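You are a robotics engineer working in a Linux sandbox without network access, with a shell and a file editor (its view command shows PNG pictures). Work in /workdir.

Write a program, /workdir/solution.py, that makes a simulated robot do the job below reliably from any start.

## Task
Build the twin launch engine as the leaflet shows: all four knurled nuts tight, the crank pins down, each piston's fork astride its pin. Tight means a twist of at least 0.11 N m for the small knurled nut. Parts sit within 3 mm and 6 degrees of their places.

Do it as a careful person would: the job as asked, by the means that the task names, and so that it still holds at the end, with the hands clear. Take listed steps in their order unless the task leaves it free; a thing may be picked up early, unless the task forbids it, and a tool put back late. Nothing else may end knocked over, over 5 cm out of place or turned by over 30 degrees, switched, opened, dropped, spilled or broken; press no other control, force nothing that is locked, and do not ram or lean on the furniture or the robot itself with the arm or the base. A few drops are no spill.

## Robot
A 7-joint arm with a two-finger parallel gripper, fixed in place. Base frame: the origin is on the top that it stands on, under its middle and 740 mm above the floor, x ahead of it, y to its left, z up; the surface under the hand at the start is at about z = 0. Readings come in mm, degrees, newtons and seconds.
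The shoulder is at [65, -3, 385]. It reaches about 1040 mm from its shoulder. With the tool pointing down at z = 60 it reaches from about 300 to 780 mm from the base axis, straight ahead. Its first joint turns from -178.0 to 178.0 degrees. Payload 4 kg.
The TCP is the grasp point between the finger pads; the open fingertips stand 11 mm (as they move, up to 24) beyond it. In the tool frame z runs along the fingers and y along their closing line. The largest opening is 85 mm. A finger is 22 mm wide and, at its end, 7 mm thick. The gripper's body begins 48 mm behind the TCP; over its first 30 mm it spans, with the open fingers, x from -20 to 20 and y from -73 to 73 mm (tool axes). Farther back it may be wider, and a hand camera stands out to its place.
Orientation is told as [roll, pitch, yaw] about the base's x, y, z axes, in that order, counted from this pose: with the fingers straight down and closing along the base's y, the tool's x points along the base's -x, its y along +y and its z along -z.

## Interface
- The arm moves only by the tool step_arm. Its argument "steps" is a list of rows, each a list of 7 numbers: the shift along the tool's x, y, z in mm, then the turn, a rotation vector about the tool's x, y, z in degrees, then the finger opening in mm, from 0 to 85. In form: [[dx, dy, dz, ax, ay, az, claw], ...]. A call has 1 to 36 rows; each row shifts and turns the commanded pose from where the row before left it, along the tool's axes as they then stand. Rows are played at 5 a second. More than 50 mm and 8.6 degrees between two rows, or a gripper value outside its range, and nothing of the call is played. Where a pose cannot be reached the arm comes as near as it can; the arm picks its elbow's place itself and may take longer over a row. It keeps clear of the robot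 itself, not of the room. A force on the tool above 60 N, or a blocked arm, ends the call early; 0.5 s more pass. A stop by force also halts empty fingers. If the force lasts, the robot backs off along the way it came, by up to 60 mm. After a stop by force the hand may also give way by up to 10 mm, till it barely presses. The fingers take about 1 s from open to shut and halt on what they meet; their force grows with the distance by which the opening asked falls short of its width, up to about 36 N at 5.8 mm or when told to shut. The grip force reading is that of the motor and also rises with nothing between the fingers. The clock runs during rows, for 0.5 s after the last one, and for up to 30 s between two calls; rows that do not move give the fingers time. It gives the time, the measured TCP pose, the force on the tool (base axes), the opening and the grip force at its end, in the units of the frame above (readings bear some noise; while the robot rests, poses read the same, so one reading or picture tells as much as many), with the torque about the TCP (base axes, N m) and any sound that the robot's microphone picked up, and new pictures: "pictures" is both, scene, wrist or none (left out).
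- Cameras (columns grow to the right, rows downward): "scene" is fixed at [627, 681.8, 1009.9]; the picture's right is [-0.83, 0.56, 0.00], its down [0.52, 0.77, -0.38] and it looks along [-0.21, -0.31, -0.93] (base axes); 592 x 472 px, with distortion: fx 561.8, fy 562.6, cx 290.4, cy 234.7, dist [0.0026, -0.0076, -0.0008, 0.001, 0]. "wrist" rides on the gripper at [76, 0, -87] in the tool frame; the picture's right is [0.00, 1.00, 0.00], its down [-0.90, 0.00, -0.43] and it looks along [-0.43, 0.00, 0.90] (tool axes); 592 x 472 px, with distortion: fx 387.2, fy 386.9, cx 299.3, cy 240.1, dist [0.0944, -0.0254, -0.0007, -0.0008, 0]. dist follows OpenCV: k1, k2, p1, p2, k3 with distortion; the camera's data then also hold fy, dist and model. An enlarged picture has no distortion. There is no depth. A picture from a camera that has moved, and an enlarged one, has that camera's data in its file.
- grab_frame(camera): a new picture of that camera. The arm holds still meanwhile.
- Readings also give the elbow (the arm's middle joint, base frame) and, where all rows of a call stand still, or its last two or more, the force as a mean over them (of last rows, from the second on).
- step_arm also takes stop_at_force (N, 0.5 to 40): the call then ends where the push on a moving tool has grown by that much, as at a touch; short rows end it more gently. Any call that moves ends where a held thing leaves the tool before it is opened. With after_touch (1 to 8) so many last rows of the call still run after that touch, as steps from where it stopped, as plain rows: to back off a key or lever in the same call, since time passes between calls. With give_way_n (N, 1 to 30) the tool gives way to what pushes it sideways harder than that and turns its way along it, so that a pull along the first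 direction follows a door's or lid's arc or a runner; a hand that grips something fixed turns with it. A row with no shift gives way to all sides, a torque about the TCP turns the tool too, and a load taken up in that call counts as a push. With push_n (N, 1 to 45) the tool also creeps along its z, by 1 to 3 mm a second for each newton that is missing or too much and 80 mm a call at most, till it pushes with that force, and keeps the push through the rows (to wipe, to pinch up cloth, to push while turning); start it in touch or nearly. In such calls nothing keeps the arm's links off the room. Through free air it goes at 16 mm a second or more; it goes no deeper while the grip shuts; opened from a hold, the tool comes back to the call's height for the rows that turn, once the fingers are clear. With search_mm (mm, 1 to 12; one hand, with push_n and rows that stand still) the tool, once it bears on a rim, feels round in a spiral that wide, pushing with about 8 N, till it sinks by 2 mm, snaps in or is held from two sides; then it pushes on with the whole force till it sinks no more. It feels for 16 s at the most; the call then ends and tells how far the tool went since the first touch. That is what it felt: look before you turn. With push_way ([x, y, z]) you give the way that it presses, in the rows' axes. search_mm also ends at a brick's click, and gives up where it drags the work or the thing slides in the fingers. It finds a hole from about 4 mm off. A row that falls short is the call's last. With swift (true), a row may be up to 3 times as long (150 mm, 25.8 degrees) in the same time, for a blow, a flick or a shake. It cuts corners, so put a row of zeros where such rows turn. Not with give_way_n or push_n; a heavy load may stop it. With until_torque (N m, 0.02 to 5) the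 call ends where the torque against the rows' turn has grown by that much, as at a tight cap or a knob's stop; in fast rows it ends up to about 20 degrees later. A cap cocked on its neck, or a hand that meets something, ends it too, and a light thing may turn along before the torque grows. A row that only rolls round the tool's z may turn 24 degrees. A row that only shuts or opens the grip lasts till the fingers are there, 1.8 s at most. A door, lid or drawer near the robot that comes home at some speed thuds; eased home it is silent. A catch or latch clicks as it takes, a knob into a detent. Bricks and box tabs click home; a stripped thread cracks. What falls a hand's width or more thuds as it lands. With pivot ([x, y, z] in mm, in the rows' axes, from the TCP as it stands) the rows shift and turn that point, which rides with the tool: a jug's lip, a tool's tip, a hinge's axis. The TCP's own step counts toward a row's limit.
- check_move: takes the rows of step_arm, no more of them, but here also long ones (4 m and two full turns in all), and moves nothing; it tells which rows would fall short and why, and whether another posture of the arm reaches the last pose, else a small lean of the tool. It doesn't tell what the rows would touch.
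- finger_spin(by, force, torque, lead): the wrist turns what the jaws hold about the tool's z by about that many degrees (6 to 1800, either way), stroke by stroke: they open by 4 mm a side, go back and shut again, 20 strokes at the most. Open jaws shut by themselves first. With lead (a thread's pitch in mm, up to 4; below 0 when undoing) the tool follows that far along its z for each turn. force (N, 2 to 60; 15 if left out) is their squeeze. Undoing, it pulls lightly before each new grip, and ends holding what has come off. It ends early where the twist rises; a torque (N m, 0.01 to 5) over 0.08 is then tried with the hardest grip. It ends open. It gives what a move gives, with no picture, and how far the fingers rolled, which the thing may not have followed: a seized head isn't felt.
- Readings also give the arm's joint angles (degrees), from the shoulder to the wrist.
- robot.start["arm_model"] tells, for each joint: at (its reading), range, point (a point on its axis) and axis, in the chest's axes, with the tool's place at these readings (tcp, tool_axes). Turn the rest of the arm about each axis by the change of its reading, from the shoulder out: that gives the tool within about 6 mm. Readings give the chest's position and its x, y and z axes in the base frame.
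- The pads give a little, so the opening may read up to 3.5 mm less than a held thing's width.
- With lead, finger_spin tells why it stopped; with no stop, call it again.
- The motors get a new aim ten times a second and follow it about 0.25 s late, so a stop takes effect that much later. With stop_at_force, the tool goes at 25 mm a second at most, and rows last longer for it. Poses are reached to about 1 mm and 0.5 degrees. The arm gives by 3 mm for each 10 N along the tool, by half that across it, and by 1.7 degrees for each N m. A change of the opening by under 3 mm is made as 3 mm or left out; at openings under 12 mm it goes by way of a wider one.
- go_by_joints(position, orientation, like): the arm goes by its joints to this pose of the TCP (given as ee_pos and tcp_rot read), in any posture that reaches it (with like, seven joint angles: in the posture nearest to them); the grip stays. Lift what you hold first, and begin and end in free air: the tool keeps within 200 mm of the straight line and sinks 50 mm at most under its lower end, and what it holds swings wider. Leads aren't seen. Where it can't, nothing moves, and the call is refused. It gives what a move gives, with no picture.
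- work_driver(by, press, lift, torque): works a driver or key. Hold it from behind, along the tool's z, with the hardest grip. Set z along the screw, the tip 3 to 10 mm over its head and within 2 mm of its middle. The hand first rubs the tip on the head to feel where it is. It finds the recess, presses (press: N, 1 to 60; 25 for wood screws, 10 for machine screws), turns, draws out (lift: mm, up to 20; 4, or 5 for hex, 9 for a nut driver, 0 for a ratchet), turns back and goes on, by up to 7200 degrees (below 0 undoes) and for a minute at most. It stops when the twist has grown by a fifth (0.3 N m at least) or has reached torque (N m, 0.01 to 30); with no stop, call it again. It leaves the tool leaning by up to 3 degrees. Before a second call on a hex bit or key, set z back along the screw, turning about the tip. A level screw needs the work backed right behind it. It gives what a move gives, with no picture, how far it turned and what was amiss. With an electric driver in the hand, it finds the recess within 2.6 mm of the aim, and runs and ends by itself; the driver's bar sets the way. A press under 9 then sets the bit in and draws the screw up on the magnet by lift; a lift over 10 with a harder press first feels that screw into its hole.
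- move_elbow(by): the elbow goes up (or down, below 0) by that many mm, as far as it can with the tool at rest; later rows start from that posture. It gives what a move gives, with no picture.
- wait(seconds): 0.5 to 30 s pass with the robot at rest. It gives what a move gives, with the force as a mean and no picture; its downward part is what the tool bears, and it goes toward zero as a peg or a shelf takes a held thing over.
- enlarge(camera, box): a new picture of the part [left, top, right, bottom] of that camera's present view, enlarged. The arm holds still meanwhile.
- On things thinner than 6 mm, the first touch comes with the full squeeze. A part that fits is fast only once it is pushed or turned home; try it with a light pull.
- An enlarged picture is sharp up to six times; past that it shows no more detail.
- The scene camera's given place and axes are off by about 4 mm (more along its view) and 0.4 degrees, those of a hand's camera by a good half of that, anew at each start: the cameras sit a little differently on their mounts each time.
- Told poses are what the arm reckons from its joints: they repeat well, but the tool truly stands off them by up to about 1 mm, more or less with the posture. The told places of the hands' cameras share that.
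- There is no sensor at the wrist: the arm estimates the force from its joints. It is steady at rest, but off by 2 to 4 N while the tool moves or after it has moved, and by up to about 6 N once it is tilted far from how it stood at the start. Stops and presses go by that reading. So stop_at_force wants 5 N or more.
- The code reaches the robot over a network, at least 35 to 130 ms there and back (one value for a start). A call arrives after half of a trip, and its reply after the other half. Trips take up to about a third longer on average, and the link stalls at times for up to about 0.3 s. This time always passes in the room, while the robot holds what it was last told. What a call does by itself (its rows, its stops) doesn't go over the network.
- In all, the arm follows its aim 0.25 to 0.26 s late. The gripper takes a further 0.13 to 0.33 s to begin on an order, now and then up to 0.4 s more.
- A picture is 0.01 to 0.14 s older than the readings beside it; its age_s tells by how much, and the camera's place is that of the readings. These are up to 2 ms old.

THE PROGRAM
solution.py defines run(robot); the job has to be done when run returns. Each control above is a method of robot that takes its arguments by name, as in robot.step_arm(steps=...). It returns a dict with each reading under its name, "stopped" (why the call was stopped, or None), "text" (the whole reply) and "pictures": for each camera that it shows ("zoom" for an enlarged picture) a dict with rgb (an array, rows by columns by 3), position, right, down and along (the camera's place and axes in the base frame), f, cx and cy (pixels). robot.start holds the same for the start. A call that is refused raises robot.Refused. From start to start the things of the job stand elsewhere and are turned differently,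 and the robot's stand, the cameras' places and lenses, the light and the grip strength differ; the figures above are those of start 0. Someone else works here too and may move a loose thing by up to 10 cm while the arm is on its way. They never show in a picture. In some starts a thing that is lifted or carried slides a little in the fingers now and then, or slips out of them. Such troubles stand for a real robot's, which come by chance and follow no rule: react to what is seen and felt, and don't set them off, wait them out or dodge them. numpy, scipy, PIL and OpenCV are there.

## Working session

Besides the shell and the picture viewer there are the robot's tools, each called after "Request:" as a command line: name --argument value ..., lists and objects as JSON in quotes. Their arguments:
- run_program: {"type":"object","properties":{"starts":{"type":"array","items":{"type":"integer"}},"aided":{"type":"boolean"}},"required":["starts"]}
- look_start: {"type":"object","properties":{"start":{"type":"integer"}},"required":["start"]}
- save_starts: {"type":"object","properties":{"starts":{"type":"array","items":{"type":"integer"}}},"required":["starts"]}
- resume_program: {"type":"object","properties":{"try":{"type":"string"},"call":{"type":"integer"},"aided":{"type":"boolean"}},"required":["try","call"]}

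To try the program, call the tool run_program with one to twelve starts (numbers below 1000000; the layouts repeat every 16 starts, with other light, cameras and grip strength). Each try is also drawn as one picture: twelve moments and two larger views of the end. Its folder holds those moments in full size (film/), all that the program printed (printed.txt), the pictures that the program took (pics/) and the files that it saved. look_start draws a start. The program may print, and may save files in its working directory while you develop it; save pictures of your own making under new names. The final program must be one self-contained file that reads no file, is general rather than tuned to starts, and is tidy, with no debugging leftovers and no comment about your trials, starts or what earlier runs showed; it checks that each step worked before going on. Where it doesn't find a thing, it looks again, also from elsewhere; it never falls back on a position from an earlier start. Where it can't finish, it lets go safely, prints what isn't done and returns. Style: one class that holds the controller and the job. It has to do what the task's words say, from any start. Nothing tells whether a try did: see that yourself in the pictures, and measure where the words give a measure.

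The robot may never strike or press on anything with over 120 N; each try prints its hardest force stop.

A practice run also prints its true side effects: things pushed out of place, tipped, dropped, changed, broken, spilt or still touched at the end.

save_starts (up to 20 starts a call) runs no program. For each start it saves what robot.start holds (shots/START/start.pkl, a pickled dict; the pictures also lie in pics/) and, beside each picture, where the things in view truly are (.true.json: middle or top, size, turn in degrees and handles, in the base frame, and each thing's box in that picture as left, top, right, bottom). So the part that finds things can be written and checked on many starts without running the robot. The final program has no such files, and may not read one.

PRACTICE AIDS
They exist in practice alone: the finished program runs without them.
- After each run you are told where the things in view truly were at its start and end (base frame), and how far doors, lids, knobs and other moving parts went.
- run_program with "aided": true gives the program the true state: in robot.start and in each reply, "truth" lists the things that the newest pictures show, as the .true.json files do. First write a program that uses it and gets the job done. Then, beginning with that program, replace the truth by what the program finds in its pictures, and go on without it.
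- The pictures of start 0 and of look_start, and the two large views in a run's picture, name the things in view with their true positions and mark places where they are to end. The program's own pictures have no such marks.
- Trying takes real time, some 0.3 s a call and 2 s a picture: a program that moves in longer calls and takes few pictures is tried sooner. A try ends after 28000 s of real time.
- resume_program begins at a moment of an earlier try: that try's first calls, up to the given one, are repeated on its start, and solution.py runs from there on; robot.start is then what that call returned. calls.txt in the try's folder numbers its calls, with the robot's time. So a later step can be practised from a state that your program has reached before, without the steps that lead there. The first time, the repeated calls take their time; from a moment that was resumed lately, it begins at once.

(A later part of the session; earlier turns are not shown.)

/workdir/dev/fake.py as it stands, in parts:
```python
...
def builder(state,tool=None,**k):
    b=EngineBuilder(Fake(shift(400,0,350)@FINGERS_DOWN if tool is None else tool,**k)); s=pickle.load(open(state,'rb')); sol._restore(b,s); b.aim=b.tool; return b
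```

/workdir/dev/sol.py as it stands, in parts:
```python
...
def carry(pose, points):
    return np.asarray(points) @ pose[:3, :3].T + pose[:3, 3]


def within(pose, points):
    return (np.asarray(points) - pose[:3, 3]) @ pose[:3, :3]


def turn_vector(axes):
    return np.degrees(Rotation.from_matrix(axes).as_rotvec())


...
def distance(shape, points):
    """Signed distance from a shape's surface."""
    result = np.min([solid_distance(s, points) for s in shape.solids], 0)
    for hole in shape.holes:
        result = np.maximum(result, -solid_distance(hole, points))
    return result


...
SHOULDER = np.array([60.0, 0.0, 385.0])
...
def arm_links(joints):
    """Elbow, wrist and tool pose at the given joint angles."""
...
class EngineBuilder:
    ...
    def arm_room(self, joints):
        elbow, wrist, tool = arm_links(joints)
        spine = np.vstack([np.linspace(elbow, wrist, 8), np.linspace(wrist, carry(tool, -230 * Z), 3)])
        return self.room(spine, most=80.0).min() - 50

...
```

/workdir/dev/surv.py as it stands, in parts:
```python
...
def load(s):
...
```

```bash
cd /workdir; cat src/60_find.py src/25_parts.py; cat dev/r1.py dev/r3.py dev/sum.sh dev/show.sh dev/fake.py
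```

```text
    # ------------------------------------------------------------ finding the kit

    def spot_kit(self, view):
        """The kit's rough pose if this picture shows it."""
        whole = make_shape(SHAPES["bed"].solids[:5] + SHAPES["board"].solids + SHAPES["rests"].solids, 3.0)
        offsets = grid(*[np.arange(-48, 49, 4)] * 2, [0])
        found = []
        for middle in red_patches(view, 40)[:3]:
            poses = [shift(*middle[:2], 0) @ turn(Z, yaw) for yaw in range(0, 360, 2)]
            for pose in best_of(sweep([view], whole, poses, offsets, 4, 250), poses, offsets, 3):
                found.append(fit([view], whole, pose, prior=leeway((20, 20, 1), (0.02, 0.02, 5)), reaches=(8, 5, 3)))
        best = max(found, key=lambda result: result.score, default=None)
        return best.pose if best and best.score > 0.33 else None

    def find_kit(self):
        """Finds the engine bed, and calibrates the hand camera on it."""
        self.move(self.raised(self.aim, 400))
        scene = self.snap(camera="scene")
        pose = self.spot_kit(scene)
        for heading in (15, 50, -20, 80, -50):
            place = turn(Z, heading)
            if pose is None and self.look_from(carry(place, [420, 0, 560]), carry(place, [520, 0, 0])):
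                pose = self.spot_kit(self.snap())
        if pose is None:
            raise InterruptedError("the engine bed was not found")
        self.place_kit(pose, [scene])
        bed, views, target = SHAPES["bed"], [], carry(pose, 50 * Z)
        for yaw, height in zip(np.arange(0, 360, 60), (225, 340) * 3):
            if self.look_from(target + carry(turn(Z, yaw), [-0.4 * height, 0, height]), target, [yaw]):
                views.append(self.snap_thing(self.bed))
        level = leeway((10, 10, 0.01), (0.01, 0.01, 2))
        rough = max((fit(views, bed, shift(x, y, -pose[2, 3]) @ pose, prior=level, reaches=(6, 5))
                     for x, y in grid([-7, 0, 7], [-7, 0, 7])), key=lambda result: result.score)
        found = fit(views, bed, rough.pose, (), leeway((4, 4, 0.3), (0.005, 0.005, 1.2)), (5, 4, 3, 2, 1, 0.4), True)
        log("kit", found.score, found.pose[:3, 3], found.mount[:3, 3], turn_vector(found.mount[:3, :3]))
        if found.score < 0.3:
            raise InterruptedError("the engine bed could not be measured")
        self.mount = found.mount
        self.place_kit(found.pose, [scene, self.snap(camera="scene")])

    def place_kit(self, pose, views):
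        """Enters the kit, with its tall parts in their holders till they have been looked for."""
        self.kit = pose
        self.things[1:] = [self.new_thing(kind, pose) for kind in ("bed", "board", "rests")]
        self.bed = self.things[1]
        self.things.append(self.new_thing("leaflet", find_leaflet(views, pose)))
        self.things += [self.new_thing(kind, pose @ shift(*at)) for kind, at in STOWED]

    # ------------------------------------------------------------ finding the parts

    def overview(self):
        """Pictures that show every place of the work area from at least two sides."""
        views, stations = [], np.arange(-380, 381, 190)
        for side, stations in ((70, stations), (-130, stations[::-1])):
            for station in stations:
                target = carry(self.kit, [station, -10, 0])
                wanted = carry(self.kit, [station, side, 450])
                inward = unit((SHOULDER - wanted) * (1, 1, 0))
                if any(self.look_from(wanted + drawn * inward, target) for drawn in (0, 50, -50, 100, 160)):
                    views += [self.snap(carry(self.kit, grid([station - 115, station + 115], across, [0, 40])))
                              for across in ([-240, 0], [-10, 230])]
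        return views

    def views_around(self, place, half=140):
        """Pictures of the surroundings of a place from three sides."""
        views = []
        for _ in range(3):
            if self.look_at(place * (1, 1, 0) + grid([-40, 40], [-40, 40], [20]), 2.8 * half, views):
                views += [self.snap(place * (1, 1, 0) + grid([-8 * a, half * a], [-8 * b, half * b], [0, 40]))
                          for a in BOTH for b in BOTH]
        return views

    def missing(self):
        counts = {kind: part.count - sum(t.kind == kind for t in self.things) for kind, part in PARTS.items()}
        return {kind: count for kind, count in counts.items() if count > 0}

    def forget(self, thing):
        self.things = [other for other in self.things if other is not thing]

    def lose(self, thing, how):
        """Gives up what is known of a part's place, and interrupts whatever was going on."""
        self.forget(thing)
        self.held, self.last_seen = None, thing.pose[:3, 3]
        raise InterruptedError(f"the {thing.kind} {how}")

    def roll_call(self, views):
        """Forgets the loose parts that are no longer where the pictures should show them."""
        for thing in self.loose():
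            shown = best_views(views, carry(thing.pose, thing.shape.middle), self.others(thing), 3)
            if shown and thing is not self.held:
                found = judge(shown, thing.shape, thing.pose, self.others(thing), self.wood, leeway(1.5, 2), (2.5, 1))
                if found.extent > 4 * thing.shape.radius and (found.worth < 0.17 or found.colour < 0.2):
                    log("gone", thing.kind, found.score, found.colour, found.extent)
                    self.forget(thing)

    def search(self, views, levels):
        """Looks for the missing parts in the pictures: the large ones, and those that lie plainly, first."""
        self.roll_call(views)
        area = chart(views, self.things, self.kit, self.wood, levels)
        if area.cloth.sum() > 3000 and not any(thing.kind == "cloth" for thing in self.things):
            low, high = np.percentile(grid(*AREA)[area.cloth.ravel()], (6, 94), axis=0)
            folds = make_shape([box("cloth", (low[0], high[0]), (low[1], high[1]), (0, 20))], 8.0)
            self.things.append(self.new_thing("cloth", self.kit, folds))
        for odd, least in ((False, 0.36), (True, 0.33), (True, 0.2)):
            for kind, count in self.missing().items():
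                for found in self.candidates(views, area, kind, odd):
                    if count and found.worth > least and self.can_lie(SHAPES[kind], found.pose):
                        log("found", kind, within(self.kit, found.middle), lean_of(kind, found.pose), found.score, found.colour)
                        self.things.append(self.new_thing(kind, found.pose))
                        taken = np.zeros_like(area.cloth)
                        taken[cell_of(within(self.kit, carry(found.pose, SHAPES[kind].points)))] = True
                        taken = ndimage.binary_dilation(taken, iterations=3)
                        area.busy[:, taken], area.unseen[:, taken], count = 0, True, count - 1

    def can_lie(self, shape, pose, skip=None):
        """Whether a part could rest so: over the table, on something, and in nothing."""
        points = carry(pose, shape.points[::2])
        rooms, middle = self.room(points, skip, 9.0), carry(pose, shape.middle)
        apart = all((distance(other.shape, within(other.pose, points)) < 1).mean() < 0.1 for other in self.loose()
                    if other is not skip and length(other.pose[:3, 3] - middle) < 200)
        return apart and within(self.kit, middle)[1] > AREA[1][0] and rooms.min() < 7 and np.percentile(rooms, 10) > -3

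    def candidates(self, views, area, kind, odd):
        """The poses at which the pictures may show a kind of part, the best first."""
        shape, results = SHAPES[kind], []
        known = [thing for thing in self.others(None) if thing.kind != "cloth"]
        guesses = [(0.7, thing.pose) for thing in self.former[-3:] if thing.kind == kind]
        for spot, oddly in itertools.product(spots_in(area), {False, odd}):
            guesses += likely_poses(views, kind, spot, area, known, self.kit, oddly)
        tried = []
        for rough, pose in sorted(guesses, key=lambda guess: -guess[0]):
            middle = carry(pose, shape.middle)
            if rough > 0.42 and len(tried) < 4 * PARTS[kind].count + 6 + 4 * len(area.levels) and sum(length(middle - m) < 10 for m in tried) < 2 + odd:
                tried.append(middle)
                found = judge(best_views(views, middle, known, 4), shape, pose, known, self.wood,
                              leeway(4, 10), (3, 1.5, 0.8))
                found.middle = carry(found.pose, shape.middle)
                found.worth *= 0.7 ** sum(length(found.middle - place) < 10 for place in self.decoys)
                if found.colour > 0.25:
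                    results.append(found)
        return sorted(results, key=lambda result: -result.worth)

    def survey(self, levels=GROUND):
        views = self.overview()
        if self.wood is None:
            self.wood = wood_colour(views, self.kit)
        self.search(views, levels)

    def look_for_missing(self):
        """Searches around where a part was last seen, then everywhere, while one is unaccounted for."""
        place, self.last_seen = self.last_seen, None
        self.move(self.raised(self.aim, self.aim[2, 3] + 30))
        self.set_claw(FULL_OPENING)
        if place is not None:
            over_engine = length(within(self.kit, place)[:2]) < 170
            self.search(self.views_around(place), GROUND + ENGINE_LEVELS * bool(over_engine))
        if self.missing():
            self.survey(GROUND + ENGINE_LEVELS)

    def measure(self, thing, views):
        """The best fit of a loose part near its known place, in its known attitude or another one."""
        shape, others = thing.shape, self.others(thing)
        middle = carry(thing.pose, shape.middle)
        turns = [np.eye(4)]
        if shape.radius < 40:
            turns += [turn(thing.pose[:3, 1], 180)] + [turn(way, 18 * side) for way in (X, Y) for side in BOTH]
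        starts = [shift(*middle) @ turned @ shift(*-middle) @ thing.pose for turned in turns]
        if thing.kind == "crank":
            starts = [thing.pose @ turn(Z, end) @ turn(X, roll) for end in (0, 180) for roll in (0, -40, 40, 180)]
        fits = [judge(views, shape, start, others, self.wood, leeway(4, 12), COARSE) for start in starts]
        if max(found.worth for found in fits) < 0.47:
            spot = within(self.kit, middle) * (1, 1, carry(thing.pose, shape.edges)[:, 2].min() > 22)
            fits += [judge(views, shape, start, others, self.wood, leeway(4, 12), COARSE) for odd in (False, True)
                     for _, start in likely_poses(views, thing.kind, spot, None, others, self.kit, odd)]
        log("  measure", [round(f.worth, 2) for f in fits])
        best = max(fits, key=lambda found: (found.worth - 0.2) * found.extent)
        level = squared(thing.kind, best.pose)
        if level is not None:
            in_slot = thing.kind == "piston" and level[2, 2] > 0.9
            level = frame(level[:3, 3], self.kit[:3, :3]) if in_slot else level
            level = judge(views, shape, level, others, self.wood, leeway(10, 0.02) if in_slot else LEVEL, FINE)
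            best = level if level.worth > (0.8 if in_slot else 0.92) * best.worth else best
        return best

    def close_views(self, thing):
        """Close pictures of a part from two sides."""
        views, points = [], carry(thing.pose, thing.shape.points)
        for _ in range(2):
            if self.look_at(points, 165 + thing.shape.radius, views, thing):
                views.append(self.snap_thing(thing, 9))
        return views

    def inspect(self, thing):
        """Measures a loose part by a close look."""
        views = self.close_views(thing)
        found = self.measure(thing, views)
        log("inspect", thing.kind, len(views), within(self.kit, found.pose[:3, 3]), lean_of(thing.kind, found.pose), found.score, found.colour, misfit(thing.kind, found.pose, thing.pose))
        if found.worth < 0.3 or not self.can_lie(thing.shape, found.pose, thing):
            self.decoys.append(carry(thing.pose, thing.shape.middle))
            self.lose(thing, "is no longer where it was")
        thing.pose = found.pose
        self.former.append(self.new_thing(thing.kind, thing.pose))


# ---------------------------------------------------------------- grips and seats

def grips(width, point, across, pitches, depths, offsets=(0, -4, 4, -7, 7), cost=0.0, above=Z, single=False):
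    """Tool poses in a part's frame: from above and closing along `across`, then pitched about that.

    The fingertips reach a depth beyond the point, and the pads stand off its middle by an offset.
    A single grip does not repeat with the turns that leave the part alike.
    """
    plain = frame(point, np.array([np.cross(above, across), across, -above]).T)
    return [Record(pose=plain @ turn(Y, pitch) @ shift(offset, 0, depth - fingertip(width)), width=width, single=single,
                   contact=np.array([-offset, 0, fingertip(width) - depth]), cost=cost + abs(offset) / 8 + 0.4 * number)
            for pitch in pitches for number, depth in enumerate(depths) for offset in offsets]


def crank_grips():
    """By the sleeve; else across a pair of webs, or along both pairs on the side of the pins."""
    found = []
    for side in BOTH:
        found += grips(19.8, (0, 0, 0), side * Y, (0, -12, 12), (6, 3.5), (0,))
        found += grips(69.8, (0, 0, -12), side * X, range(-90, 91, 6), (5,), (-5.5, 5.5), 1.5, single=True)
        for x, roll in itertools.product((-24, 24), (0, 80, -80)):
            _, across, above = turn(X, roll)[:3, :3].T
            width = 26.7 if roll else 19.6
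            found += grips(width, (x, 0, -3.6 * bool(roll)), side * across, (0,), (5,), (0,), 1.5, above, True)
    return found


def spins(axis, step, flips=False):
    return np.array([turn(axis, angle) @ flip for angle in np.arange(0, 360, step)
                     for flip in (np.eye(4), turn(X, 180))[:1 + flips]])


HALF_TURN, FULL_TURN = range(-90, 91, 15), range(-180, 180, 15)

# For each kind of part:
#   axis, round, ends_alike: its main axis, and its symmetry about and along that axis
#   lies, lies_oddly: the pitch of that axis and the roll about it, plainly or against something
#   alike: the turns that leave it as it is, as far as gripping and fitting go
#   rests: the leans of its up axis at which it may be set down, with their tolerance and cost
PARTS = {
    "crank": Record(
        count=1, axis=0, round=False, ends_alike=False, alike=spins(X, 7.5), up=X, rests=[(90, 8, 0)],
        lies=[(0, 0), (0, 78), (0, -78)], lies_oddly=((0, 7, -7, 15, -15, 23, -23, 32, -32), (0, 78, -78)),
        grips=crank_grips()),
    "platform": Record(
        count=1, axis=0, round=False, ends_alike=True, alike=spins(Z, 180, True), up=Z, rests=[(0, 12, 0)],
        lies=[(0, 0)], lies_oddly=((0, 10, 20, 30), (0, 15, -15, 30, -30, 90)),
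        grips=[grip for x in (0, -20, 20)
               for grip in grips(56, (x, 0, 0), Y, range(-45, 46, 15), (7, 3), (0, -6, 6), abs(x) / 15)]),
    "piston": Record(
        count=2, axis=2, round=False, ends_alike=False, alike=spins(Z, 180), up=Z, rests=[(90, 10, 0)],
        lies=[(3, 90)], lies_oddly=((4, -7, 15, -15, 25, -25, 35, -35), (90, 0)),
        grips=[grip for angle in range(0, 180, 15) for grip in
               grips(8, (0, 0, 143), carry(turn(Z, angle), Y), HALF_TURN, (6, 3), (0, -6, 6), min(angle, 180 - angle) / 90)]),
    "wheel": Record(
        count=1, axis=2, round=True, ends_alike=True, alike=spins(Z, 7.5, True), up=Z, rests=[(90, 4, 0), (0, 10, 6)],
        lies=[(0, 0), (90, 0)], lies_oddly=(range(0, 91, 15), (0,)),
        grips=grips(71.8, (0, 0, 0), Y, HALF_TURN, (8, 5))),
    "pillar": Record(
        count=4, axis=2, round=True, ends_alike=True, alike=spins(Z, 15, True), up=Z, rests=[(90, 10, 0)],
        lies=[(0, 0)], lies_oddly=((0, 10, 20, 30, 42, 55, 90), (0,)),
        grips=grips(12, (0, 0, 30), Y, HALF_TURN, (8, 4), (0, -6, 6))),
    "cylinder": Record(
        count=2, axis=2, round=True, ends_alike=False, alike=spins(Z, 15), up=Z, rests=[(0, 8, 0), (90, 10, 6)],
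        lies=[(90, 0), (0, 0)], lies_oddly=(HALF_TURN, (0,)),
        grips=grips(37, (0, 0, 42), Y, FULL_TURN, (9,), (0,)) + grips(37, (0, 0, 19), Y, FULL_TURN, (8,), (0,), 1)),
    "keep": Record(
        count=2, axis=1, round=False, ends_alike=True, alike=spins(Z, 180), up=Z, rests=[(0, 32, 0), (90, 20, 6)],
        lies=[(0, 0), (0, 90), (0, -90)], lies_oddly=((0, 12, 24), (0, 22, -22, 90, -90, 180)),
        grips=grips(57.7, (0, 0, 0), Y, FULL_TURN, (3.5, 1.5)) + [
            grip for y in (-20, 20, 0) for grip in grips(15.7, (0, y, 0), X, HALF_TURN, (3.5, 1.5), cost=0.5)]),
    "head": Record(
        count=2, axis=2, round=True, ends_alike=False, alike=spins(Z, 15), up=Z, rests=[(0, 25, 0), (90, 45, 6)],
        lies=[(90, 0)], lies_oddly=(HALF_TURN, (0,)),
        grips=grips(18, (0, 0, 16.5), Y, HALF_TURN, (4, 2)) + grips(38, (0, 0, 8.5), Y, FULL_TURN, (5, 2), cost=1)),
    "nut": Record(
        count=4, axis=2, round=True, ends_alike=False, alike=spins(Z, 15), up=Z, rests=[(0, 25, 0), (90, 20, 6)],
        lies=[(90, 0)], lies_oddly=((-90, 0, 45, 68), (0,)),
        grips=grips(16.9, (0, 0, 1), Y, FULL_TURN, (2.6, 4.5))),
}


def seat(kind, place, entries, guides, mouth, way=-Z, pose=np.eye(4), proud=0.0):
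    """Where a part belongs on the engine, and the way that it goes on.

    Pushed on, it stays proud of its place by so much; entries tell how far before that it meets its
    guides, and mouth at what height these are best seen.
    """
    return Record(kind=kind, pose=shift(*place) @ pose, entries=entries, guides=guides, mouth=mouth, way=way,
                  proud=proud)


PITCH = 0.8
SEATS = ([seat("crank", (0, 0, SHAFT_HEIGHT), [24], ("bed",), 66)]
         + [seat("keep", (62 * a, 0, 71.85), [23], ("bed",), 72) for a in BOTH]
         + [seat("nut", (*at, 83.7), [5.5], ("bed", "keep"), 84, proud=5.5) for at in STUDS]
         + [seat("wheel", (90.8, 0, SHAFT_HEIGHT), [28], ("bed", "keep"), 66, -X, turn(Y, 90))]
         + [seat("pillar", (*at, 84.8), [8], ("bed",), 55) for at in SOCKETS]
         + [seat("platform", (0, 0, 129.3), [8], ("bed", "pillar"), 130)]
         + [seat("cylinder", (24 * a, 0, 127.3), [7], ("platform",), 135) for a in BOTH]
         + [seat("piston", (24 * a, 0, 48), [131, 43], ("platform", "cylinder"), 175) for a in BOTH]
         + [seat("head", (24 * a, 0, 172.3), [25], ("platform", "cylinder"), 175) for a in BOTH])


def lean_of(kind, pose):
    """The angle between a part's up axis and the vertical."""
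    lean = angle_between(pose[:3, :3] @ PARTS[kind].up, Z)
    return min(lean, 180 - lean) if kind == "platform" or PARTS[kind].ends_alike and PARTS[kind].round else lean


def nearest_alike(kind, pose, model):
    """The same part in the same place, with its frame turned as near to the model's as symmetry allows."""
    if kind != "crank":
        pose = max((pose @ alike for alike in PARTS[kind].alike), key=lambda p: (p * model)[:3, :3].sum())
    if PARTS[kind].round:
        x, y, _ = model[:3, 0] @ pose[:3, :3]
        pose = pose @ turn(Z, np.degrees(np.arctan2(y, x)))
    return pose


def misfit(kind, pose, model):
    """How far a part is from a pose, in mm and in degrees."""
    pose, middle = nearest_alike(kind, pose, model), SHAPES[kind].middle * (kind != "crank")
    return length(carry(pose, middle) - carry(model, middle)), length(turn_vector(pose[:3, :3] @ model[:3, :3].T))


def squared(kind, pose):
    """The pose set exactly upright or flat if it is nearly so, else None."""
    up = pose[2, :3]
    plain = np.eye(3)[np.abs(up).argmax()] * np.sign(up)
    if PARTS[kind].round and abs(up[2]) < 0.5:
        plain = unit(up * (1, 1, 0))
    angle = angle_between(up, plain)
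    if angle > 7 or kind == "crank":
        return None
    middle = SHAPES[kind].middle
    return pose @ shift(*middle) @ turn(unit(np.cross(plain, up)), angle) @ shift(*-middle)


def run(robot):
    b = _builder(robot)
    if not _STATE:
        assert b.persist(3, b.find_kit) and b.persist(3, b.survey)
        b.done = 0; _save(b)
    for seat in SEATS[b.done:_UPTO]:
        for k in range(_TRIES):
            log('== seat', seat.kind, seat.pose[:3, 3]); ok = b.attempt(b.step, seat); b.done += ok; _save(b)
            if ok: break
        else: break
    if b.done == 19: b.attempt(lambda: log('misplaced', b.misplaced()))
    b.persist(2, b.stand_back)
    log('END', b.done)
_UPTO, _TRIES = 19, 7


def run(robot):
    b = _builder(robot)
    for seat in SEATS[b.done:b.done + _MORE]:
        for k in range(_TRIES):
            log('== seat', seat.kind, seat.pose[:3, 3]); ok = b.attempt(b.step, seat); b.done += ok; _save(b)
            if ok: break
        else: break
    b.persist(2, b.stand_back)
    log('END', b.done)
_MORE, _TRIES = 1, 7
#!/bin/bash
for d in /workdir/runs/$1_start*; do echo "## $(basename $d): $(grep -E 'TROUBLE|END|slip |misplaced|refused|park|sound|Traceback' $d/log.txt | sed -e 's/|[0-9]* */ /' -e 's/! refused go_by_joints.*/REF/' -e 's/TROUBLE the //' | uniq -f1 | cut -c1-70 | head -${2:-14} | tr '\n' ';')"; done
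#!/bin/bash
# show.sh RUN [from call] [to call] [width]
sed -e 's/the force on the tool changed by as much as was asked.*/FORCE/' -e 's/the twist at the wrist rose to the torque asked for/TWIST/' "$1/log.txt" | grep -v -e '! step_arm stopped in row [0-9]*: FORCE' -e '   measure (' -e '   level ' -e 'stops so far: [0-9]*, the hardest at [0-9]* N$' -e refused -e ' found [a-z]* \[' | awk -F'|' -v a=${2:-0} -v b=${3:-99999} '$1>=a && $1<=b' | sed -e 's/|[0-9]* / /' | uniq -f1 | cut -c1-${4:-150}
from ov import *
import sol
sol.log=lambda *a: print(*map(sol._fmt,a))
class Fake:
    class Refused(Exception): pass
    def __init__(self, tool, joints=None, opening=85):
        self.tool=tool; self.q=postures(tool)[0][1] if joints is None else np.array(joints); self.o=opening; self.start=self.reply(); self.trace=[]
    def reply(self):
        return {'ee_pos':self.tool[:3,3].tolist(),'tcp_rot':Rotation.from_matrix((self.tool@FINGERS_DOWN)[:3,:3]).as_euler('xyz',degrees=True).tolist(),'joint angles':list(self.q),'opening':self.o,'stopped':None,'text':'','finger_force':0}
    def step_arm(self,steps,**k):
        for r in steps: self.tool=self.tool@shift(*r[:3])@turn(np.array(r[3:6]),1)
        p=postures(self.tool)
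        if p: self.q=min((q for _,q in p),key=lambda q:length(q-self.q))
        self.trace.append(('step',self.tool[:3,3].round())); return self.reply()
    def go_by_joints(self,position,orientation,like):
        self.tool=frame(position,Rotation.from_euler('xyz',orientation,degrees=True).as_matrix())@FINGERS_DOWN; self.q=np.array(like); self.trace.append(('swing',self.tool[:3,3].round(),self.q.round())); return self.reply()
    def wait(self,seconds): return self.reply()
def builder(state,tool=None,**k):
    b=EngineBuilder(Fake(shift(400,0,350)@FINGERS_DOWN if tool is None else tool,**k)); s=pickle.load(open(state,'rb')); sol._restore(b,s); b.aim=b.tool; return b
```

```bash
cd /workdir; dev/sum.sh 039 20; echo; grep -n leant runs/039_*/log.txt runs/039_*/printed.txt | cut -c1-400 | head; ls runs/039_start59 | head -60
```

```text
## 039_start49: 194 crank could not be set with its pins down;1020 REF;1051 misplaced ();1052 END 19;
## 039_start50: 113 REF;117 arm found no free way;117 REF;160 park [-286.3 -144.5 38.5] 0.45;370 REF;437 nut is no longer where it was;539 REF;1083 misplaced ();1084 END 19;
## 039_start52: 113 REF;151 park [249.3 -134.2 37.0] 90.52;178 park [316.7 -37.0 37.1] 30.74;179 REF;183 arm found no free way;183 park [271.7 -37.0 37.1] 30.74;399 park [245.0 -130.4 42.6] 2.71;498 park [236.8 -132.0 42.9] 0.71;1058 misplaced ();1059 END 19;
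## 039_start55: 406 REF;940 misplaced ();941 END 19;
## 039_start56: 928 REF;1002 misplaced (crank);1003 END 19;
## 039_start58: 338 nut is no longer where it was;894 REF;896 arm found no free way;896 REF;896 arm found no free way;896 REF;896 arm found no free way;896 park [278.6 -103.1 49.4] 0.95;896 REF;963 slip 0.00 19.00 [382.2 -99.1 171.8];963 head slipped out of the fingers;1028 misplaced (piston);1029 END 19;
## 039_start59: 198 REF;311 park False False;311 TROUBLE there is no room to set the nut down;311 park False False;311 TROUBLE there is no room to set the nut down;311 park False False;311 TROUBLE there is no room to set the nut down;311 park False False;311 TROUBLE there is no room to set the nut down;311 park False False;311 TROUBLE there is no room to set the nut down;311 park False False;311 TROUBLE there is no room to set the nut down;311 park False False;311 TROUBLE there is no room to set the nut down;311 park False False;311 TROUBLE there is no room to set the nut down;311 park False False;311 TROUBLE there is no room to set the nut down;311 park False False;
## 039_start60: 281 nut is no longer where it was;461 park [-161.2 63.6 44.3] 91.85;557 park [238.8 -46.0 53.0] 89.82;558 REF;643 slip 6.70 40.00 [-156.1 -43.6 83.4];643 pillar slipped out of the fingers;820 slip 44.40 1.40 [-261.6 57.0 167.9];820 platform slipped out of the fingers;1051 slip 0.00 23.80 [147.6 -62.3 25.1];1051 head slipped out of the fingers;1156 misplaced ();1157 END 19;

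runs/039_start52/log.txt:72:183|383    ! step_arm the forearm leant on something, up to 54 N | hardest press of base, trunk or arm so far: 43 N | stops so far: 1 | stopped in row 7: the arm was blocked (forearm on something outside); the commanded pose is now the measured one
runs/039_start52/log.txt:76:184|432    ! step_arm the forearm leant on something, up to 13 N | hardest press of base, trunk or arm so far: 43 N | stops so far: 1
runs/039_start52/log.txt:84:192|438    ! step_arm the forearm leant on something, up to 61 N | hardest press of base, trunk or arm so far: 53 N | stops so far: 2 | stopped in row 4: the arm was blocked; the commanded pose is now the measured one
runs/039_start52/log.txt:86:193|440    ! step_arm the forearm leant on something, up to 15 N | hardest press of base, trunk or arm so far: 53 N | stops so far: 2
runs/039_start52/log.txt:87:194|443    ! step_arm the forearm leant on something, up to 7 N | hardest press of base, trunk or arm so far: 53 N | stops so far: 2
runs/039_start60/log.txt:164:482|876    ! wait the forearm leant on something, up to 4 N
calls.txt
film
film.png
log.txt
pics
printed.txt
solution.py
state_0051.pkl
state_0142.pkl
state_0179.pkl
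state_0218.pkl
state_0291.pkl
state_0311.pkl
```

```bash
cd /workdir; cat dev/devtools.py; dev/show.sh runs/039_start59 250 330 170 | head -50
```

```text
import pickle as _pickle, time as _time, os as _os, base64 as _b64
_T0 = _time.time(); _CALLS = [0]; _B = [None]
def _fmt(x):
    if isinstance(x, (float, np.floating)): return '%.2f' % x
    if isinstance(x, np.ndarray): return '[' + ' '.join('%.1f' % v if abs(v) > 20 else '%.2f' % v for v in x.ravel()) + ']'
    if isinstance(x, (tuple, list)): return '(' + ' '.join(map(_fmt, x)) + ')'
    return str(x)
_LOG = [None]
def log(*a):
    if _LOG[0] is None: _LOG[0] = open('log.txt', 'w')
    print('%d|%.0f' % (_CALLS[0], _time.time() - _T0), *map(_fmt, a), file=_LOG[0], flush=True)
_USUAL = ('time', 'ee_pos', 'tcp_rot', 'ft_', 'opening', 'finger_force', 'joint', 'elbow', 'chest', 'mean force')
class _Counted:
    def __init__(self, robot):
        self._r = robot; self.start = dict(robot.start); self.Refused = robot.Refused
        if _STATE:
            self.start = dict(robot.wait(seconds=0.5)); _CALLS[0] += 1
            self.start['pictures'] = {c: robot.grab_frame(camera=c)['pictures'][c] for c in ('wrist', 'scene')}; _CALLS[0] += 2
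    def __getattr__(self, name):
        f = getattr(self._r, name)
        def g(**k):
            try: r = f(**k)
            except self.Refused as e:
                log('   ! refused', name, str(e)[:300]); raise
            _CALLS[0] += 1
            extra = [l for l in r.get('text', '').split('\n') if l and not l.startswith(_USUAL)]
            if extra and name not in ('enlarge', 'grab_frame'): log('   !', name, ' | '.join(extra))
            return r
        return g
def _state(b):
    return dict(joints=b.joints, opening=b.opening, done=getattr(b, 'done', None), former=[(t.kind, t.pose) for t in b.former], last_seen=b.last_seen, kit=b.kit, mount=b.mount, wood=b.wood, aim=b.aim, claw=b.claw, grasp=b.grasp, width=getattr(b, 'width', None), calls=_CALLS[0],
        things=[dict(kind=t.kind, pose=t.pose, seat=next((i for i, s in enumerate(SEATS) if s is t.seat), None), failures=t.failures, held=t is b.held,
                     solids=[vars(s) for s in t.shape.solids] if t.kind == 'cloth' else None) for t in b.things])
def _save(b, tag=''):
    _pickle.dump(_state(b), open('state_%04d%s.pkl' % (_CALLS[0], tag), 'wb'))
def _restore(b, s):
    for k in ('kit', 'mount', 'wood', 'aim', 'claw', 'grasp', 'width'): setattr(b, k, s[k])
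    b.things = []; _CALLS[0] += s['calls']
    for d in s['things']:
        t = b.new_thing(d['kind'], d['pose'], make_shape([Record(**x) for x in d['solids']], 8.0) if d['solids'] else None)
        t.seat = None if d['seat'] is None else SEATS[d['seat']]; t.failures = d['failures']; b.things.append(t)
        if d['held']: b.held = t
    b.bed = b.things[1]; b.last_seen = s.get('last_seen'); b.former = [b.new_thing(*f) for f in s.get('former', [])]; b.done = s.get('done')
def _builder(robot):
    b = EngineBuilder(_Counted(robot))
    if _STATE: _restore(b, _pickle.loads(_b64.b64decode(_STATE)))
    return b
250   guide 0.40 1289.50 [-0.62 -0.12 0.00]
254   stop [-0.52 0.27 0.50] (-0.60 -0.10 1.20)
254   home nut -0.49 [-0.52 0.27 0.50] (-0.60 -0.10 1.20)
259   guide 0.41 1318.26 [-0.63 0.05 0.00]
259   sits 0.46 1.00 [-0.13 -0.17 0.40] 0.45 0.60 0.46 0.45 100.42
265   nut 0.58 5.56 [-0.59 1.12 41.6] (1.40 -0.20 0.90)
269   nut 0.56 4.82 [0.88 0.22 23.0] (0.60 -0.40 0.30)
273   nut 0.58 4.03 [0.33 0.09 23.2] (0.70 -0.40 -0.30)
277   nut 0.57 3.19 [0.55 -0.23 23.3] (1.40 -0.10 0.10)
281   nut 0.58 2.76 [0.66 -0.04 23.2] (0.50 -0.60 -0.40)
285   nut 0.58 1.89 [0.64 0.18 23.3] (0.90 0.70 -0.10)
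287    ! finger_spin fingers rolled: 239.0 | strokes: 3 | stopped: TWIST
290   nut 0.56 0.99 [-0.16 0.28 23.9] (-0.80 1.40 0.00)
291 == seat nut [-62.0 21.0 83.7]
300 inspect nut 2 [-289.2 150.3 6.67] 180.00 0.55 0.92 (1.21 179.88)
300 plan (0.76 False 16.90 28.90 0.55)
306   pre 0.45 0.99 [0.10 -0.19 -0.00]
308   closed 16.70 16.90 24.60
311   hand 16.70 0.48 1.00 (0 0 0) [-0.22 0.12 0.46] [0.08 0.71 -0.00]
311   park False False
311 TROUBLE there is no room to set the nut down
311 == seat nut [-62.0 21.0 83.7]
311   park False False
311 TROUBLE there is no room to set the nut down
311 == seat nut [-62.0 21.0 83.7]
311   park False False
311 TROUBLE there is no room to set the nut down
311 == seat nut [-62.0 21.0 83.7]
311   park False False
311 TROUBLE there is no room to set the nut down
311 == seat nut [-62.0 21.0 83.7]
311   park False False
311 TROUBLE there is no room to set the nut down
311 == seat nut [-62.0 21.0 83.7]
311   park False False
311 TROUBLE there is no room to set the nut down
311 == seat nut [-62.0 21.0 83.7]
311   park False False
311 TROUBLE there is no room to set the nut down
311   park False False
311 TROUBLE there is no room to set the nut down
311   park False False
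311 TROUBLE there is no room to set the nut down
311   park False False
311 TROUBLE there is no room to set the nut down
315 END 4
```

```bash
cd /workdir; sed -n 55,92p runs/039_start52/log.txt | cut -c1-220; sed -n 176,196p runs/039_start52/calls.txt | cut -c1-330; echo; sed -n 158,168p runs/039_start60/log.txt | cut -c1-200; sed -n 479,486p runs/039_start60/calls.txt | cut -c1-330
```

```text
146|233   pre 0.64 0.44 [-0.66 0.36 0.00]
148|235   closed 58.00 57.70 22.40
151|237   hand 58.00 0.64 0.99 (0 0 0) [-0.61 -0.04 -0.78] [-0.31 -5.52 -0.39]
151|276   park [249.3 -134.2 37.0] 90.52
156|291   hand 58.00 0.53 1.00 (0 0 0) [-0.49 0.27 2.17] [0.05 6.46 0.16]
160|295 == seat keep [62.0 0.00 71.8]
169|303   measure (0.61 0.55 0.44 0.61 0.61 0.61)
169|303 inspect keep 2 [244.0 -127.9 20.4] 90.00 0.60 0.99 (0.86 5.75)
169|305 plan (6.27 False 57.70 61.70 0.01)
173|310   pre 0.62 0.99 [-0.12 0.12 0.00]
175|312   closed 58.00 57.70 22.00
178|315   hand 58.00 0.65 0.94 (0 0 0) [0.34 0.12 -0.30] [-0.18 -0.74 0.08]
178|364   park [316.7 -37.0 37.1] 30.74
179|377    ! refused go_by_joints it found no way there; nothing moved
179|377   ref 2 [29.0 35.0 2.00 98.0 -2.00 48.0 -115.0] [78.0 46.0 0.00 125.0 -113.0 -63.0 9.00]
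180|379    ! refused go_by_joints it found no way there; nothing moved
180|379   ref 1 [53.0 40.0 0.00 112.0 -57.0 -8.00 -53.0] [78.0 46.0 0.00 125.0 -113.0 -63.0 9.00]
183|383    ! step_arm the forearm leant on something, up to 54 N | hardest press of base, trunk or arm so far: 43 N | stops so far: 1 | stopped in row 7: the arm was blocked (forearm on something outside); the commanded 
183|383 TROUBLE the arm found no free way
183|383 == seat keep [62.0 0.00 71.8]
183|421   park [271.7 -37.0 37.1] 30.74
184|432    ! step_arm the forearm leant on something, up to 13 N | hardest press of base, trunk or arm so far: 43 N | stops so far: 1
185|433    ! go_by_joints hardest press of base, trunk or arm so far: 43 N | stops so far: 1
186|433    ! step_arm hardest press of base, trunk or arm so far: 43 N | stops so far: 1
187|434    ! wait hardest press of base, trunk or arm so far: 43 N | stops so far: 1
188|434   hand 58.00 0.66 1.00 (0 0 0) [0.01 0.27 -0.06] [0.20 0.25 0.22]
189|435    ! step_arm hardest press of base, trunk or arm so far: 43 N | stops so far: 1
190|436    ! step_arm hardest press of base, trunk or arm so far: 43 N | stops so far: 1
191|437    ! step_arm hardest press of base, trunk or arm so far: 43 N | stops so far: 1
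192|438    ! step_arm the forearm leant on something, up to 61 N | hardest press of base, trunk or arm so far: 53 N | stops so far: 2 | stopped in row 4: the arm was blocked; the commanded pose is now the measured one
192|438 == seat keep [62.0 0.00 71.8]
193|440    ! step_arm the forearm leant on something, up to 15 N | hardest press of base, trunk or arm so far: 53 N | stops so far: 2
194|443    ! step_arm the forearm leant on something, up to 7 N | hardest press of base, trunk or arm so far: 53 N | stops so far: 2
195|445    ! go_by_joints hardest press of base, trunk or arm so far: 53 N | stops so far: 2
196|445    ! step_arm hardest press of base, trunk or arm so far: 53 N | stops so far: 2
197|446    ! wait hardest press of base, trunk or arm so far: 53 N | stops so far: 2
199|449    ! go_by_joints hardest press of base, trunk or arm so far: 53 N | stops so far: 2
200|449    ! wait hardest press of base, trunk or arm so far: 53 N | stops so far: 2
176 348.9 s step_arm
177 349.9 s wait
178 350.0 s enlarge
179 382.2 s step_arm
180 387.3 s go_by_joints
181 390.6 s go_by_joints
182 392.9 s go_by_joints
183 394.9 s step_arm
184 425.8 s step_arm
185 427.0 s go_by_joints
186 428.6 s step_arm
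187 429.6 s wait
188 429.7 s enlarge
189 431.2 s step_arm
190 432.5 s step_arm
191 434.1 s step_arm
192 435.5 s step_arm
193 437.2 s step_arm
194 439.7 s step_arm
195 447.1 s go_by_joints
196 448.4 s step_arm

461|832   park [-161.2 63.6 44.3] 91.85
466|849   hand 15.90 0.47 0.99 (0 0 0) [0.27 -0.01 1.49] [-0.00 -1.50 -0.02]
470|852 == seat nut [62.0 21.0 83.7]
477|859   measure (0.56 0.45 0.57 0.56 0.56 0.56)
477|859 inspect nut 2 [-161.8 67.6 21.5] 90.00 0.57 0.96 (2.84 0.44)
477|870 plan (7.32 True 16.90 28.90 60.08)
482|876    ! wait the forearm leant on something, up to 4 N
483|877   pre 0.60 0.89 [-0.66 -0.07 0.00]
485|879   closed 16.60 16.90 40.10
488|881   hand 16.60 0.65 0.86 (0 0 0) [0.20 0.07 -0.32] [-0.04 0.74 0.03]
493|888   hand 16.60 0.68 0.73 (0 0 0) [-0.13 0.02 0.19] [-0.02 -0.37 0.01]
479 1065.8 s step_arm
480 1074.3 s go_by_joints
481 1076.1 s step_arm
482 1077.1 s wait
483 1077.2 s enlarge
484 1078.8 s step_arm
485 1080.5 s step_arm
486 1082.7 s step_arm
```

```bash
cd /workdir; cat src/20_models.py
```

```text
# ---------------------------------------------------------------- the kit
# Kit frame: on the mat under the engine's middle, x towards the FLY WHEEL label, z up.

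BOARD_TOP, SHAFT_HEIGHT, SOCKET_TOP = 12.0, 66.0, 45.3
STUDS = [(62 * a, 21 * b) for a in BOTH for b in BOTH]
SOCKETS = [(43 * a, 21 * b) for a in BOTH for b in BOTH]
PILLAR_STANDS = [(x, y) for x in (-203, -156) for y in (-43, -93)]
PISTON_HOLDERS = [(195, 50), (285, 50)]
CRANK_REST, PLATFORM_REST, WHEEL_REST = (-12, -140), (-262, 57), (170, -140)
STOWED = ([("pillar", (*at, 60.5)) for at in PILLAR_STANDS] + [("piston", (*at, 12.5)) for at in PISTON_HOLDERS]
          + [("platform", (*PLATFORM_REST, 24))])
LEAFLET_SLOPE = turn(X, 57)
WALLS = (660, 545)

SHAPES = {
    "bed": make_shape(
        [box("grey", 114.8, 59.8, (12, 26)), box("red", 77, 35.7, (26, 36)),
         box("label", (82.3, 108), (-51, -27), (25.9, 26.05))]
        + [box("red", (54.1 * a, 69.9 * a), 29.9, (36, SHAFT_HEIGHT)) for a in BOTH]
        + [rod("hole", 5.2, 54 * a, 70 * a, (0, SHAFT_HEIGHT), axis=0) for a in BOTH]
        + [rod("steel", 2.5, SHAFT_HEIGHT, 88.7, at, bevel=1.2) for at in STUDS]
        + [rod("red", 7.87, 36, SOCKET_TOP, at) for at in SOCKETS]
        + [rod("hole", 3.7, 36, SOCKET_TOP, at, bevel=-1.15) for at in SOCKETS]
        + [rod("steel", 2.3, 36, 39, (22 * a, 30 * b)) for a in BOTH for b in BOTH], 1.5),
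    "board": make_shape([box("wood", 370, (-190, 120), (0, BOARD_TOP))], 2.0),
    "rests": make_shape(
        [rod("block", 11.7, 12, 21.3, at) for at in PILLAR_STANDS]
        + [rod("hole", 3.8, 12, 21.3, at) for at in PILLAR_STANDS]
        + [box("block", 12.7, 17.3, (12, 32.2), shift(*at, 0)) for at in PISTON_HOLDERS]
        + [box("hole", 3.8, 9.4, (12, 32.2), shift(*at, 0)) for at in PISTON_HOLDERS]
        + [box("block", (56 * a, 68 * a), 14, (12, 34), shift(*CRANK_REST, 0)) for a in BOTH]
        + [rod("hole", 5.2, 56 * a + CRANK_REST[0], 68 * a + CRANK_REST[0], (CRANK_REST[1], 34), axis=0)
           for a in BOTH]
        + [box("block", (46.3 * a, 53.5 * a), 34, (12, 19), shift(*PLATFORM_REST, 0)) for a in BOTH]
        + [box("block", 13.2, (22.5 * a, 30.2 * a), (12, 18), shift(*WHEEL_REST, 0)) for a in BOTH]
        + [box("block", (11.7 * a, 15.7 * a), 14, (12, 23), shift(*WHEEL_REST, 0)) for a in BOTH], 2.0),
    "leaflet": make_shape([box("paper", 213, (0, 300), (-5, 0), LEAFLET_SLOPE)], 6.0),
    "stand": make_shape([box("dark", (-90, 122), (-130, 215), (65, 102)), rod("grey", 110, 0, 65),
                         rod("dark", 45, 100, 900, (-45, 165)), rod("paper", 55, 100, 440, (60, 0))], 20.0),
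    "crank": make_shape(
        [rod("brass", 9.9, -8, 8, axis=0), rod("steel", 5, -14, 14, axis=0),
         rod("steel", 5, -80.3, -34, axis=0, bevel=1), rod("steel", 5, 34, 105.5, axis=0, bevel=1),
         rod("steel", 8, 72.2, 79.8, axis=0)]
        + [rod("steel", 8, 47 * a, 51.5 * a, axis=0) for a in BOTH]
        + [rod("steel", 4, 18 * a, 30 * a, (0, -9), axis=0) for a in BOTH]
        + [rod("steel", radius, low * a, (low + 5.8) * a, (0, drop), axis=0) for a in BOTH
           for low in (13.1, 29.1) for radius, drop in ((9.8, 0), (8, -9))]),
    "keep": make_shape(
        [box("brass", 7.85, (12 * a, 28.85 * a), 5.85) for a in BOTH]
        + [box("brass", 7.85, 12, 5.85), box("hole", 7.85, 5.35, (-5.85, -0.7)), rod("brass", 2.9, 5.85, 9)]
        + [rod("hole", 2.95, -5.85, 5.85, (0, 21 * a)) for a in BOTH]),
    "nut": make_shape([rod("brass", 8.43, -4, 6), rod("brass", 5.8, -6, -3), rod("hole", 2.82, -6, 6)], 0.7),
    "wheel": make_shape(
        [rod("steel", 35.9, -8.1, 8.1, bevel=0.8), rod("red", 26.9, -8.15, 8.15), rod("steel", 11, -11, 11),
         rod("hole", 5.2, -11, 11, bevel=-1.1)], 1.3),
    "pillar": make_shape([rod("steel", 6, -39.5, 39.5), rod("steel", 3.55, -47.5, 47.5, bevel=1.15)]),
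    "platform": make_shape(
        [box("red", 54, 28, 5)] + [rod("hole", 12.2, -5, 5, (24 * a, 0)) for a in BOTH]
        + [rod("hole", 3.85, -5, 5, at) for at in SOCKETS], 1.3),
    "cylinder": make_shape(
        [rod("brass", 12, 0, 10, bevel=1.5), rod("stave", 18, 11, 47), rod("hole", 10.2, 0, 51, bevel=-1.5)]
        + [rod("brass", 18.8, low, low + 4) for low in (7, 47)]
        + [rod("brass", 18.25, low, low + 2.5) for low in (17, 38.5)], 1.3),
    "piston": make_shape(
        [box("brass", 3.25, 8.6, (0, 19)), box("hole", 3.25, 4.3, (0, 13)), rod("steel", 3.5, 19, 88),
         rod("steel", 9.95, 88, 103.5, bevel=0.6), rod("steel", 4, 100, 149, bevel=1.1)]
        + [rod("dark", 10, low, low + 1.2) for low in (93.5, 98.5)]),
    "head": make_shape(
        [rod("brass", 10, 0, 8, bevel=1.2), rod("brass", 19, 6, 11, bevel=0.6),
         rod("brass", 9, 9, 21, bevel=0.6), rod("hole", 4.5, 0, 21)]),
}


# ---------------------------------------------------------------- the robot

SHOULDER = np.array([60.0, 0.0, 385.0])
UPPER_ARM, FOREARM, HAND = 421.0, 314.5, 309.5
FINGERS_DOWN = turn(Y, 180)
CAMERA = frame([75.7, 0, -87], turn(Y, -25.45)[:3, :3] @ turn(Z, 90)[:3, :3])
FULL_OPENING = 85.0


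def fingertip(opening):
    """How far the fingertips stand beyond the TCP; the linkage pushes them out as it shuts."""
    return np.sqrt(57.5 ** 2 - (opening / 2 - 5.7) ** 2) - 33.0


def link(half_width, half_thickness, start, end):
    """A bar of the finger linkage between two (y, z) pivots."""
    way = np.subtract(end, start)
    pose = shift(0, *start) @ turn(X, np.degrees(np.arctan2(way[1], way[0])))
    return box("dark", half_width, (-half_thickness, length(way) + half_thickness), half_thickness, pose)


@lru_cache(None)
def hand_shape(opening):
    """The gripper at an opening. Its probes are points with the room that each one needs."""
    half, tip = opening / 2, fingertip(opening)
    swing = np.radians(-6.7 + 46 * (1 - opening / FULL_OPENING))
    knuckle = np.array([30.6 + 31.7 * np.cos(swing), -83.5 + 31.7 * np.sin(swing)])
    pads, links = [], []
    for side in BOTH:
        mirror = np.array([side, 1])
        heel, toe = mirror * (half + 25.5, tip - 51), mirror * (half + 7.5, tip - 44.5)
        pads += [box("dark", 11, (side * half, side * (half + 7.5)), (tip - 37.5, tip)),
                 box("dark", 8, (side * (half + 7.5), side * (half + 13)), (tip - 40, tip - 9))]
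        links += [link(13.5, 6, toe, heel), link(19.5, 6, mirror * (13.2, -77.5), toe),
                  link(13.5, 6, mirror * knuckle, heel)]
    body = [box("dark", 19, 42, (-80, -64)), box("dark", 30, 42, (-100, -80)), rod("dark", 46, -250, -100),
            box("dark", (62, 100), 16, (-122, -84)), box("dark", (-68, -30), 20, (-128, -80)),
            box("paper", (40, 85), 46, (-170, -138))]
    shape = make_shape(pads + links, 2.0)
    groups = [(make_shape(solids, step).points, room)
              for solids, step, room in ((pads, 1.6, 0.0), (links, 3.5, 2.5), (body, 5.0, 5.0))]
    shape.probes = np.vstack([points for points, _ in groups])
    shape.room = np.concatenate([np.full(len(points), room) for points, room in groups])
    return shape


def arm_links(joints):
    """Elbow, wrist and tool pose at the given joint angles."""
    q = joints
    upper = shift(*SHOULDER) @ turn(Z, q[0]) @ turn(Y, q[1]) @ shift(0, 0, UPPER_ARM)
    fore = upper @ turn(Z, -q[2]) @ turn(Y, q[3]) @ shift(0, 0, FOREARM)
    tool = fore @ turn(Z, -q[4]) @ turn(Y, q[5]) @ turn(Z, 180 - q[6]) @ shift(0, 0, HAND)
    return upper[:3, 3], fore[:3, 3], tool


def reach_left(tools):
    """How much farther the arm could stretch at tool poses."""
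    return UPPER_ARM + FOREARM - 4 - length(tools[..., :3, 3] - HAND * tools[..., :3, 2] - SHOULDER)


def postures(tool):
    """Joint angles that reach a tool pose with the elbow high, each with how awkward it is."""
    reach = carry(tool, -HAND * Z) - SHOULDER
    span = length(reach)
    if span < 256 or reach_left(tool) < 0:
        return []
    bend = 180 - np.degrees(np.arccos((UPPER_ARM ** 2 + FOREARM ** 2 - span ** 2) / (2 * UPPER_ARM * FOREARM)))
    lift = np.degrees(np.arccos((UPPER_ARM ** 2 + span ** 2 - FOREARM ** 2) / (2 * UPPER_ARM * span)))
    highest = carry(turn(unit(np.cross(reach, Z)), lift), reach / span)
    found = []
    for swivel in (0, -20, 20, -40, 40):
        upper = carry(turn(reach / span, swivel), highest)
        q = [np.degrees(np.arctan2(upper[1], upper[0])), angle_between(upper, Z)]
        if upper[:2] @ reach[:2] < 0:
            q = [np.degrees(np.arctan2(-upper[1], -upper[0])), -q[1]]
        axes = turn(Z, q[0]) @ turn(Y, q[1])
        fore = within(axes, reach - UPPER_ARM * upper)
        q += [-np.degrees(np.arctan2(fore[1], fore[0])), bend]
        rest = (axes @ turn(Z, -q[2]) @ turn(Y, bend)).T @ tool
        for side in BOTH:
            wrist = np.degrees([-np.arctan2(side * rest[1, 2], side * rest[0, 2]),
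                                side * np.arccos(np.clip(rest[2, 2], -1, 1)),
                                np.arctan2(side * rest[2, 1], side * rest[2, 0])])
            if (np.abs([q[0], q[2], *wrist]) < (165, 120, 160, 112, 160)).all():
                awkward = (abs(swivel) / 40 + (wrist[0] / 110) ** 2 + max(0, 30 - abs(wrist[1])) / 12
                           + max(0, 35 - bend) / 20 + max(0, bend - 118) / 20
                           + max(0, abs(wrist[2]) - 120) / 60)
                found.append((awkward, np.array([*q, *wrist])))
    return sorted(found, key=lambda entry: entry[0])
```

```bash
cd /workdir/dev; export OMP_NUM_THREADS=1 OPENBLAS_NUM_THREADS=1; ls ../runs/039_start52/state* | head -8; ls ../runs/039_start60/state* | sed -n 6,14p; cat > t_lean.py <<'E'
from fake import *
for f in ('../runs/039_start52/state_0183.pkl','../runs/039_start52/state_0192.pkl'):
    s=pickle.load(open(f,'rb')); b=builder(f,s['aim'],joints=s['joints'],opening=s['opening'])
    e,w,t=arm_links(s['joints'])
    print(s['joints'], 'elbow',within(b.kit,e).round(),'wrist',within(b.kit,w).round(),'tool',within(b.kit,t[:3,3]).round(), 'room',b.arm_room(s['joints']))
    print(' base: elbow',e.round(),'wrist',w.round(),'tool',t[:3,3].round(),'kit',b.kit[:3,3].round(), np.degrees(np.arctan2(b.kit[1,0],b.kit[0,0])).round(), 'shoulder in kit',within(b.kit,SHOULDER).round())
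    L=[x for x in b.things if x.kind=='leaflet'][0]; print(' leaflet',within(b.kit,L.pose[:3,3]).round(), turn_vector(b.kit[:3,:3].T@L.pose[:3,:3]).round())
    spine=np.vstack([np.linspace(e,w,8),np.linspace(w,carry(t,-230*Z),3)])
    for x in b.things:
        d=distance(x.shape,within(x.pose,spine))
        if d.min()<130: print('  ',x.kind,d.round())
E
python t_lean.py
```

```text
../runs/039_start52/state_0051.pkl
../runs/039_start52/state_0094.pkl
../runs/039_start52/state_0133.pkl
../runs/039_start52/state_0160.pkl
../runs/039_start52/state_0183.pkl
../runs/039_start52/state_0192.pkl
../runs/039_start52/state_0232.pkl
../runs/039_start52/state_0305.pkl
../runs/039_start60/state_0281.pkl
../runs/039_start60/state_0370.pkl
../runs/039_start60/state_0441.pkl
../runs/039_start60/state_0470.pkl
../runs/039_start60/state_0539.pkl
../runs/039_start60/state_0567.pkl
../runs/039_start60/state_0629.pkl
../runs/039_start60/state_0643.pkl
../runs/039_start60/state_0696.pkl
[  78.6   61.3    1.1  121.9 -106.7  -57.9   -3.7] elbow [587.  19. 586.] wrist [572.  30. 272.] tool [313. -37. 117.] room 23.369293987484525
 base: elbow [133. 362. 587.] wrist [135. 344. 273.] tool [365. 209. 117.] kit [561. -39.  -0.] 135.0 shoulder in kit [383. 326. 384.]
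 leaflet [ 31. 197.   0.] [ 0. -0.  4.]
[ 73.5  73.5   1.1 120.1 -96.4 -56.7 -15. ] elbow [575. -29. 504.] wrist [534.  34. 198.] tool [273. -29.  45.] room 30.0
 base: elbow [175. 387. 505.] wrist [159. 315. 199.] tool [388. 174.  45.] kit [561. -39.  -0.] 135.0 shoulder in kit [383. 326. 384.]
 leaflet [ 31. 197.   0.] [ 0. -0.  4.]
   stand [267. 258. 250. 241. 232. 224. 183. 144. 144. 130. 128.]
```

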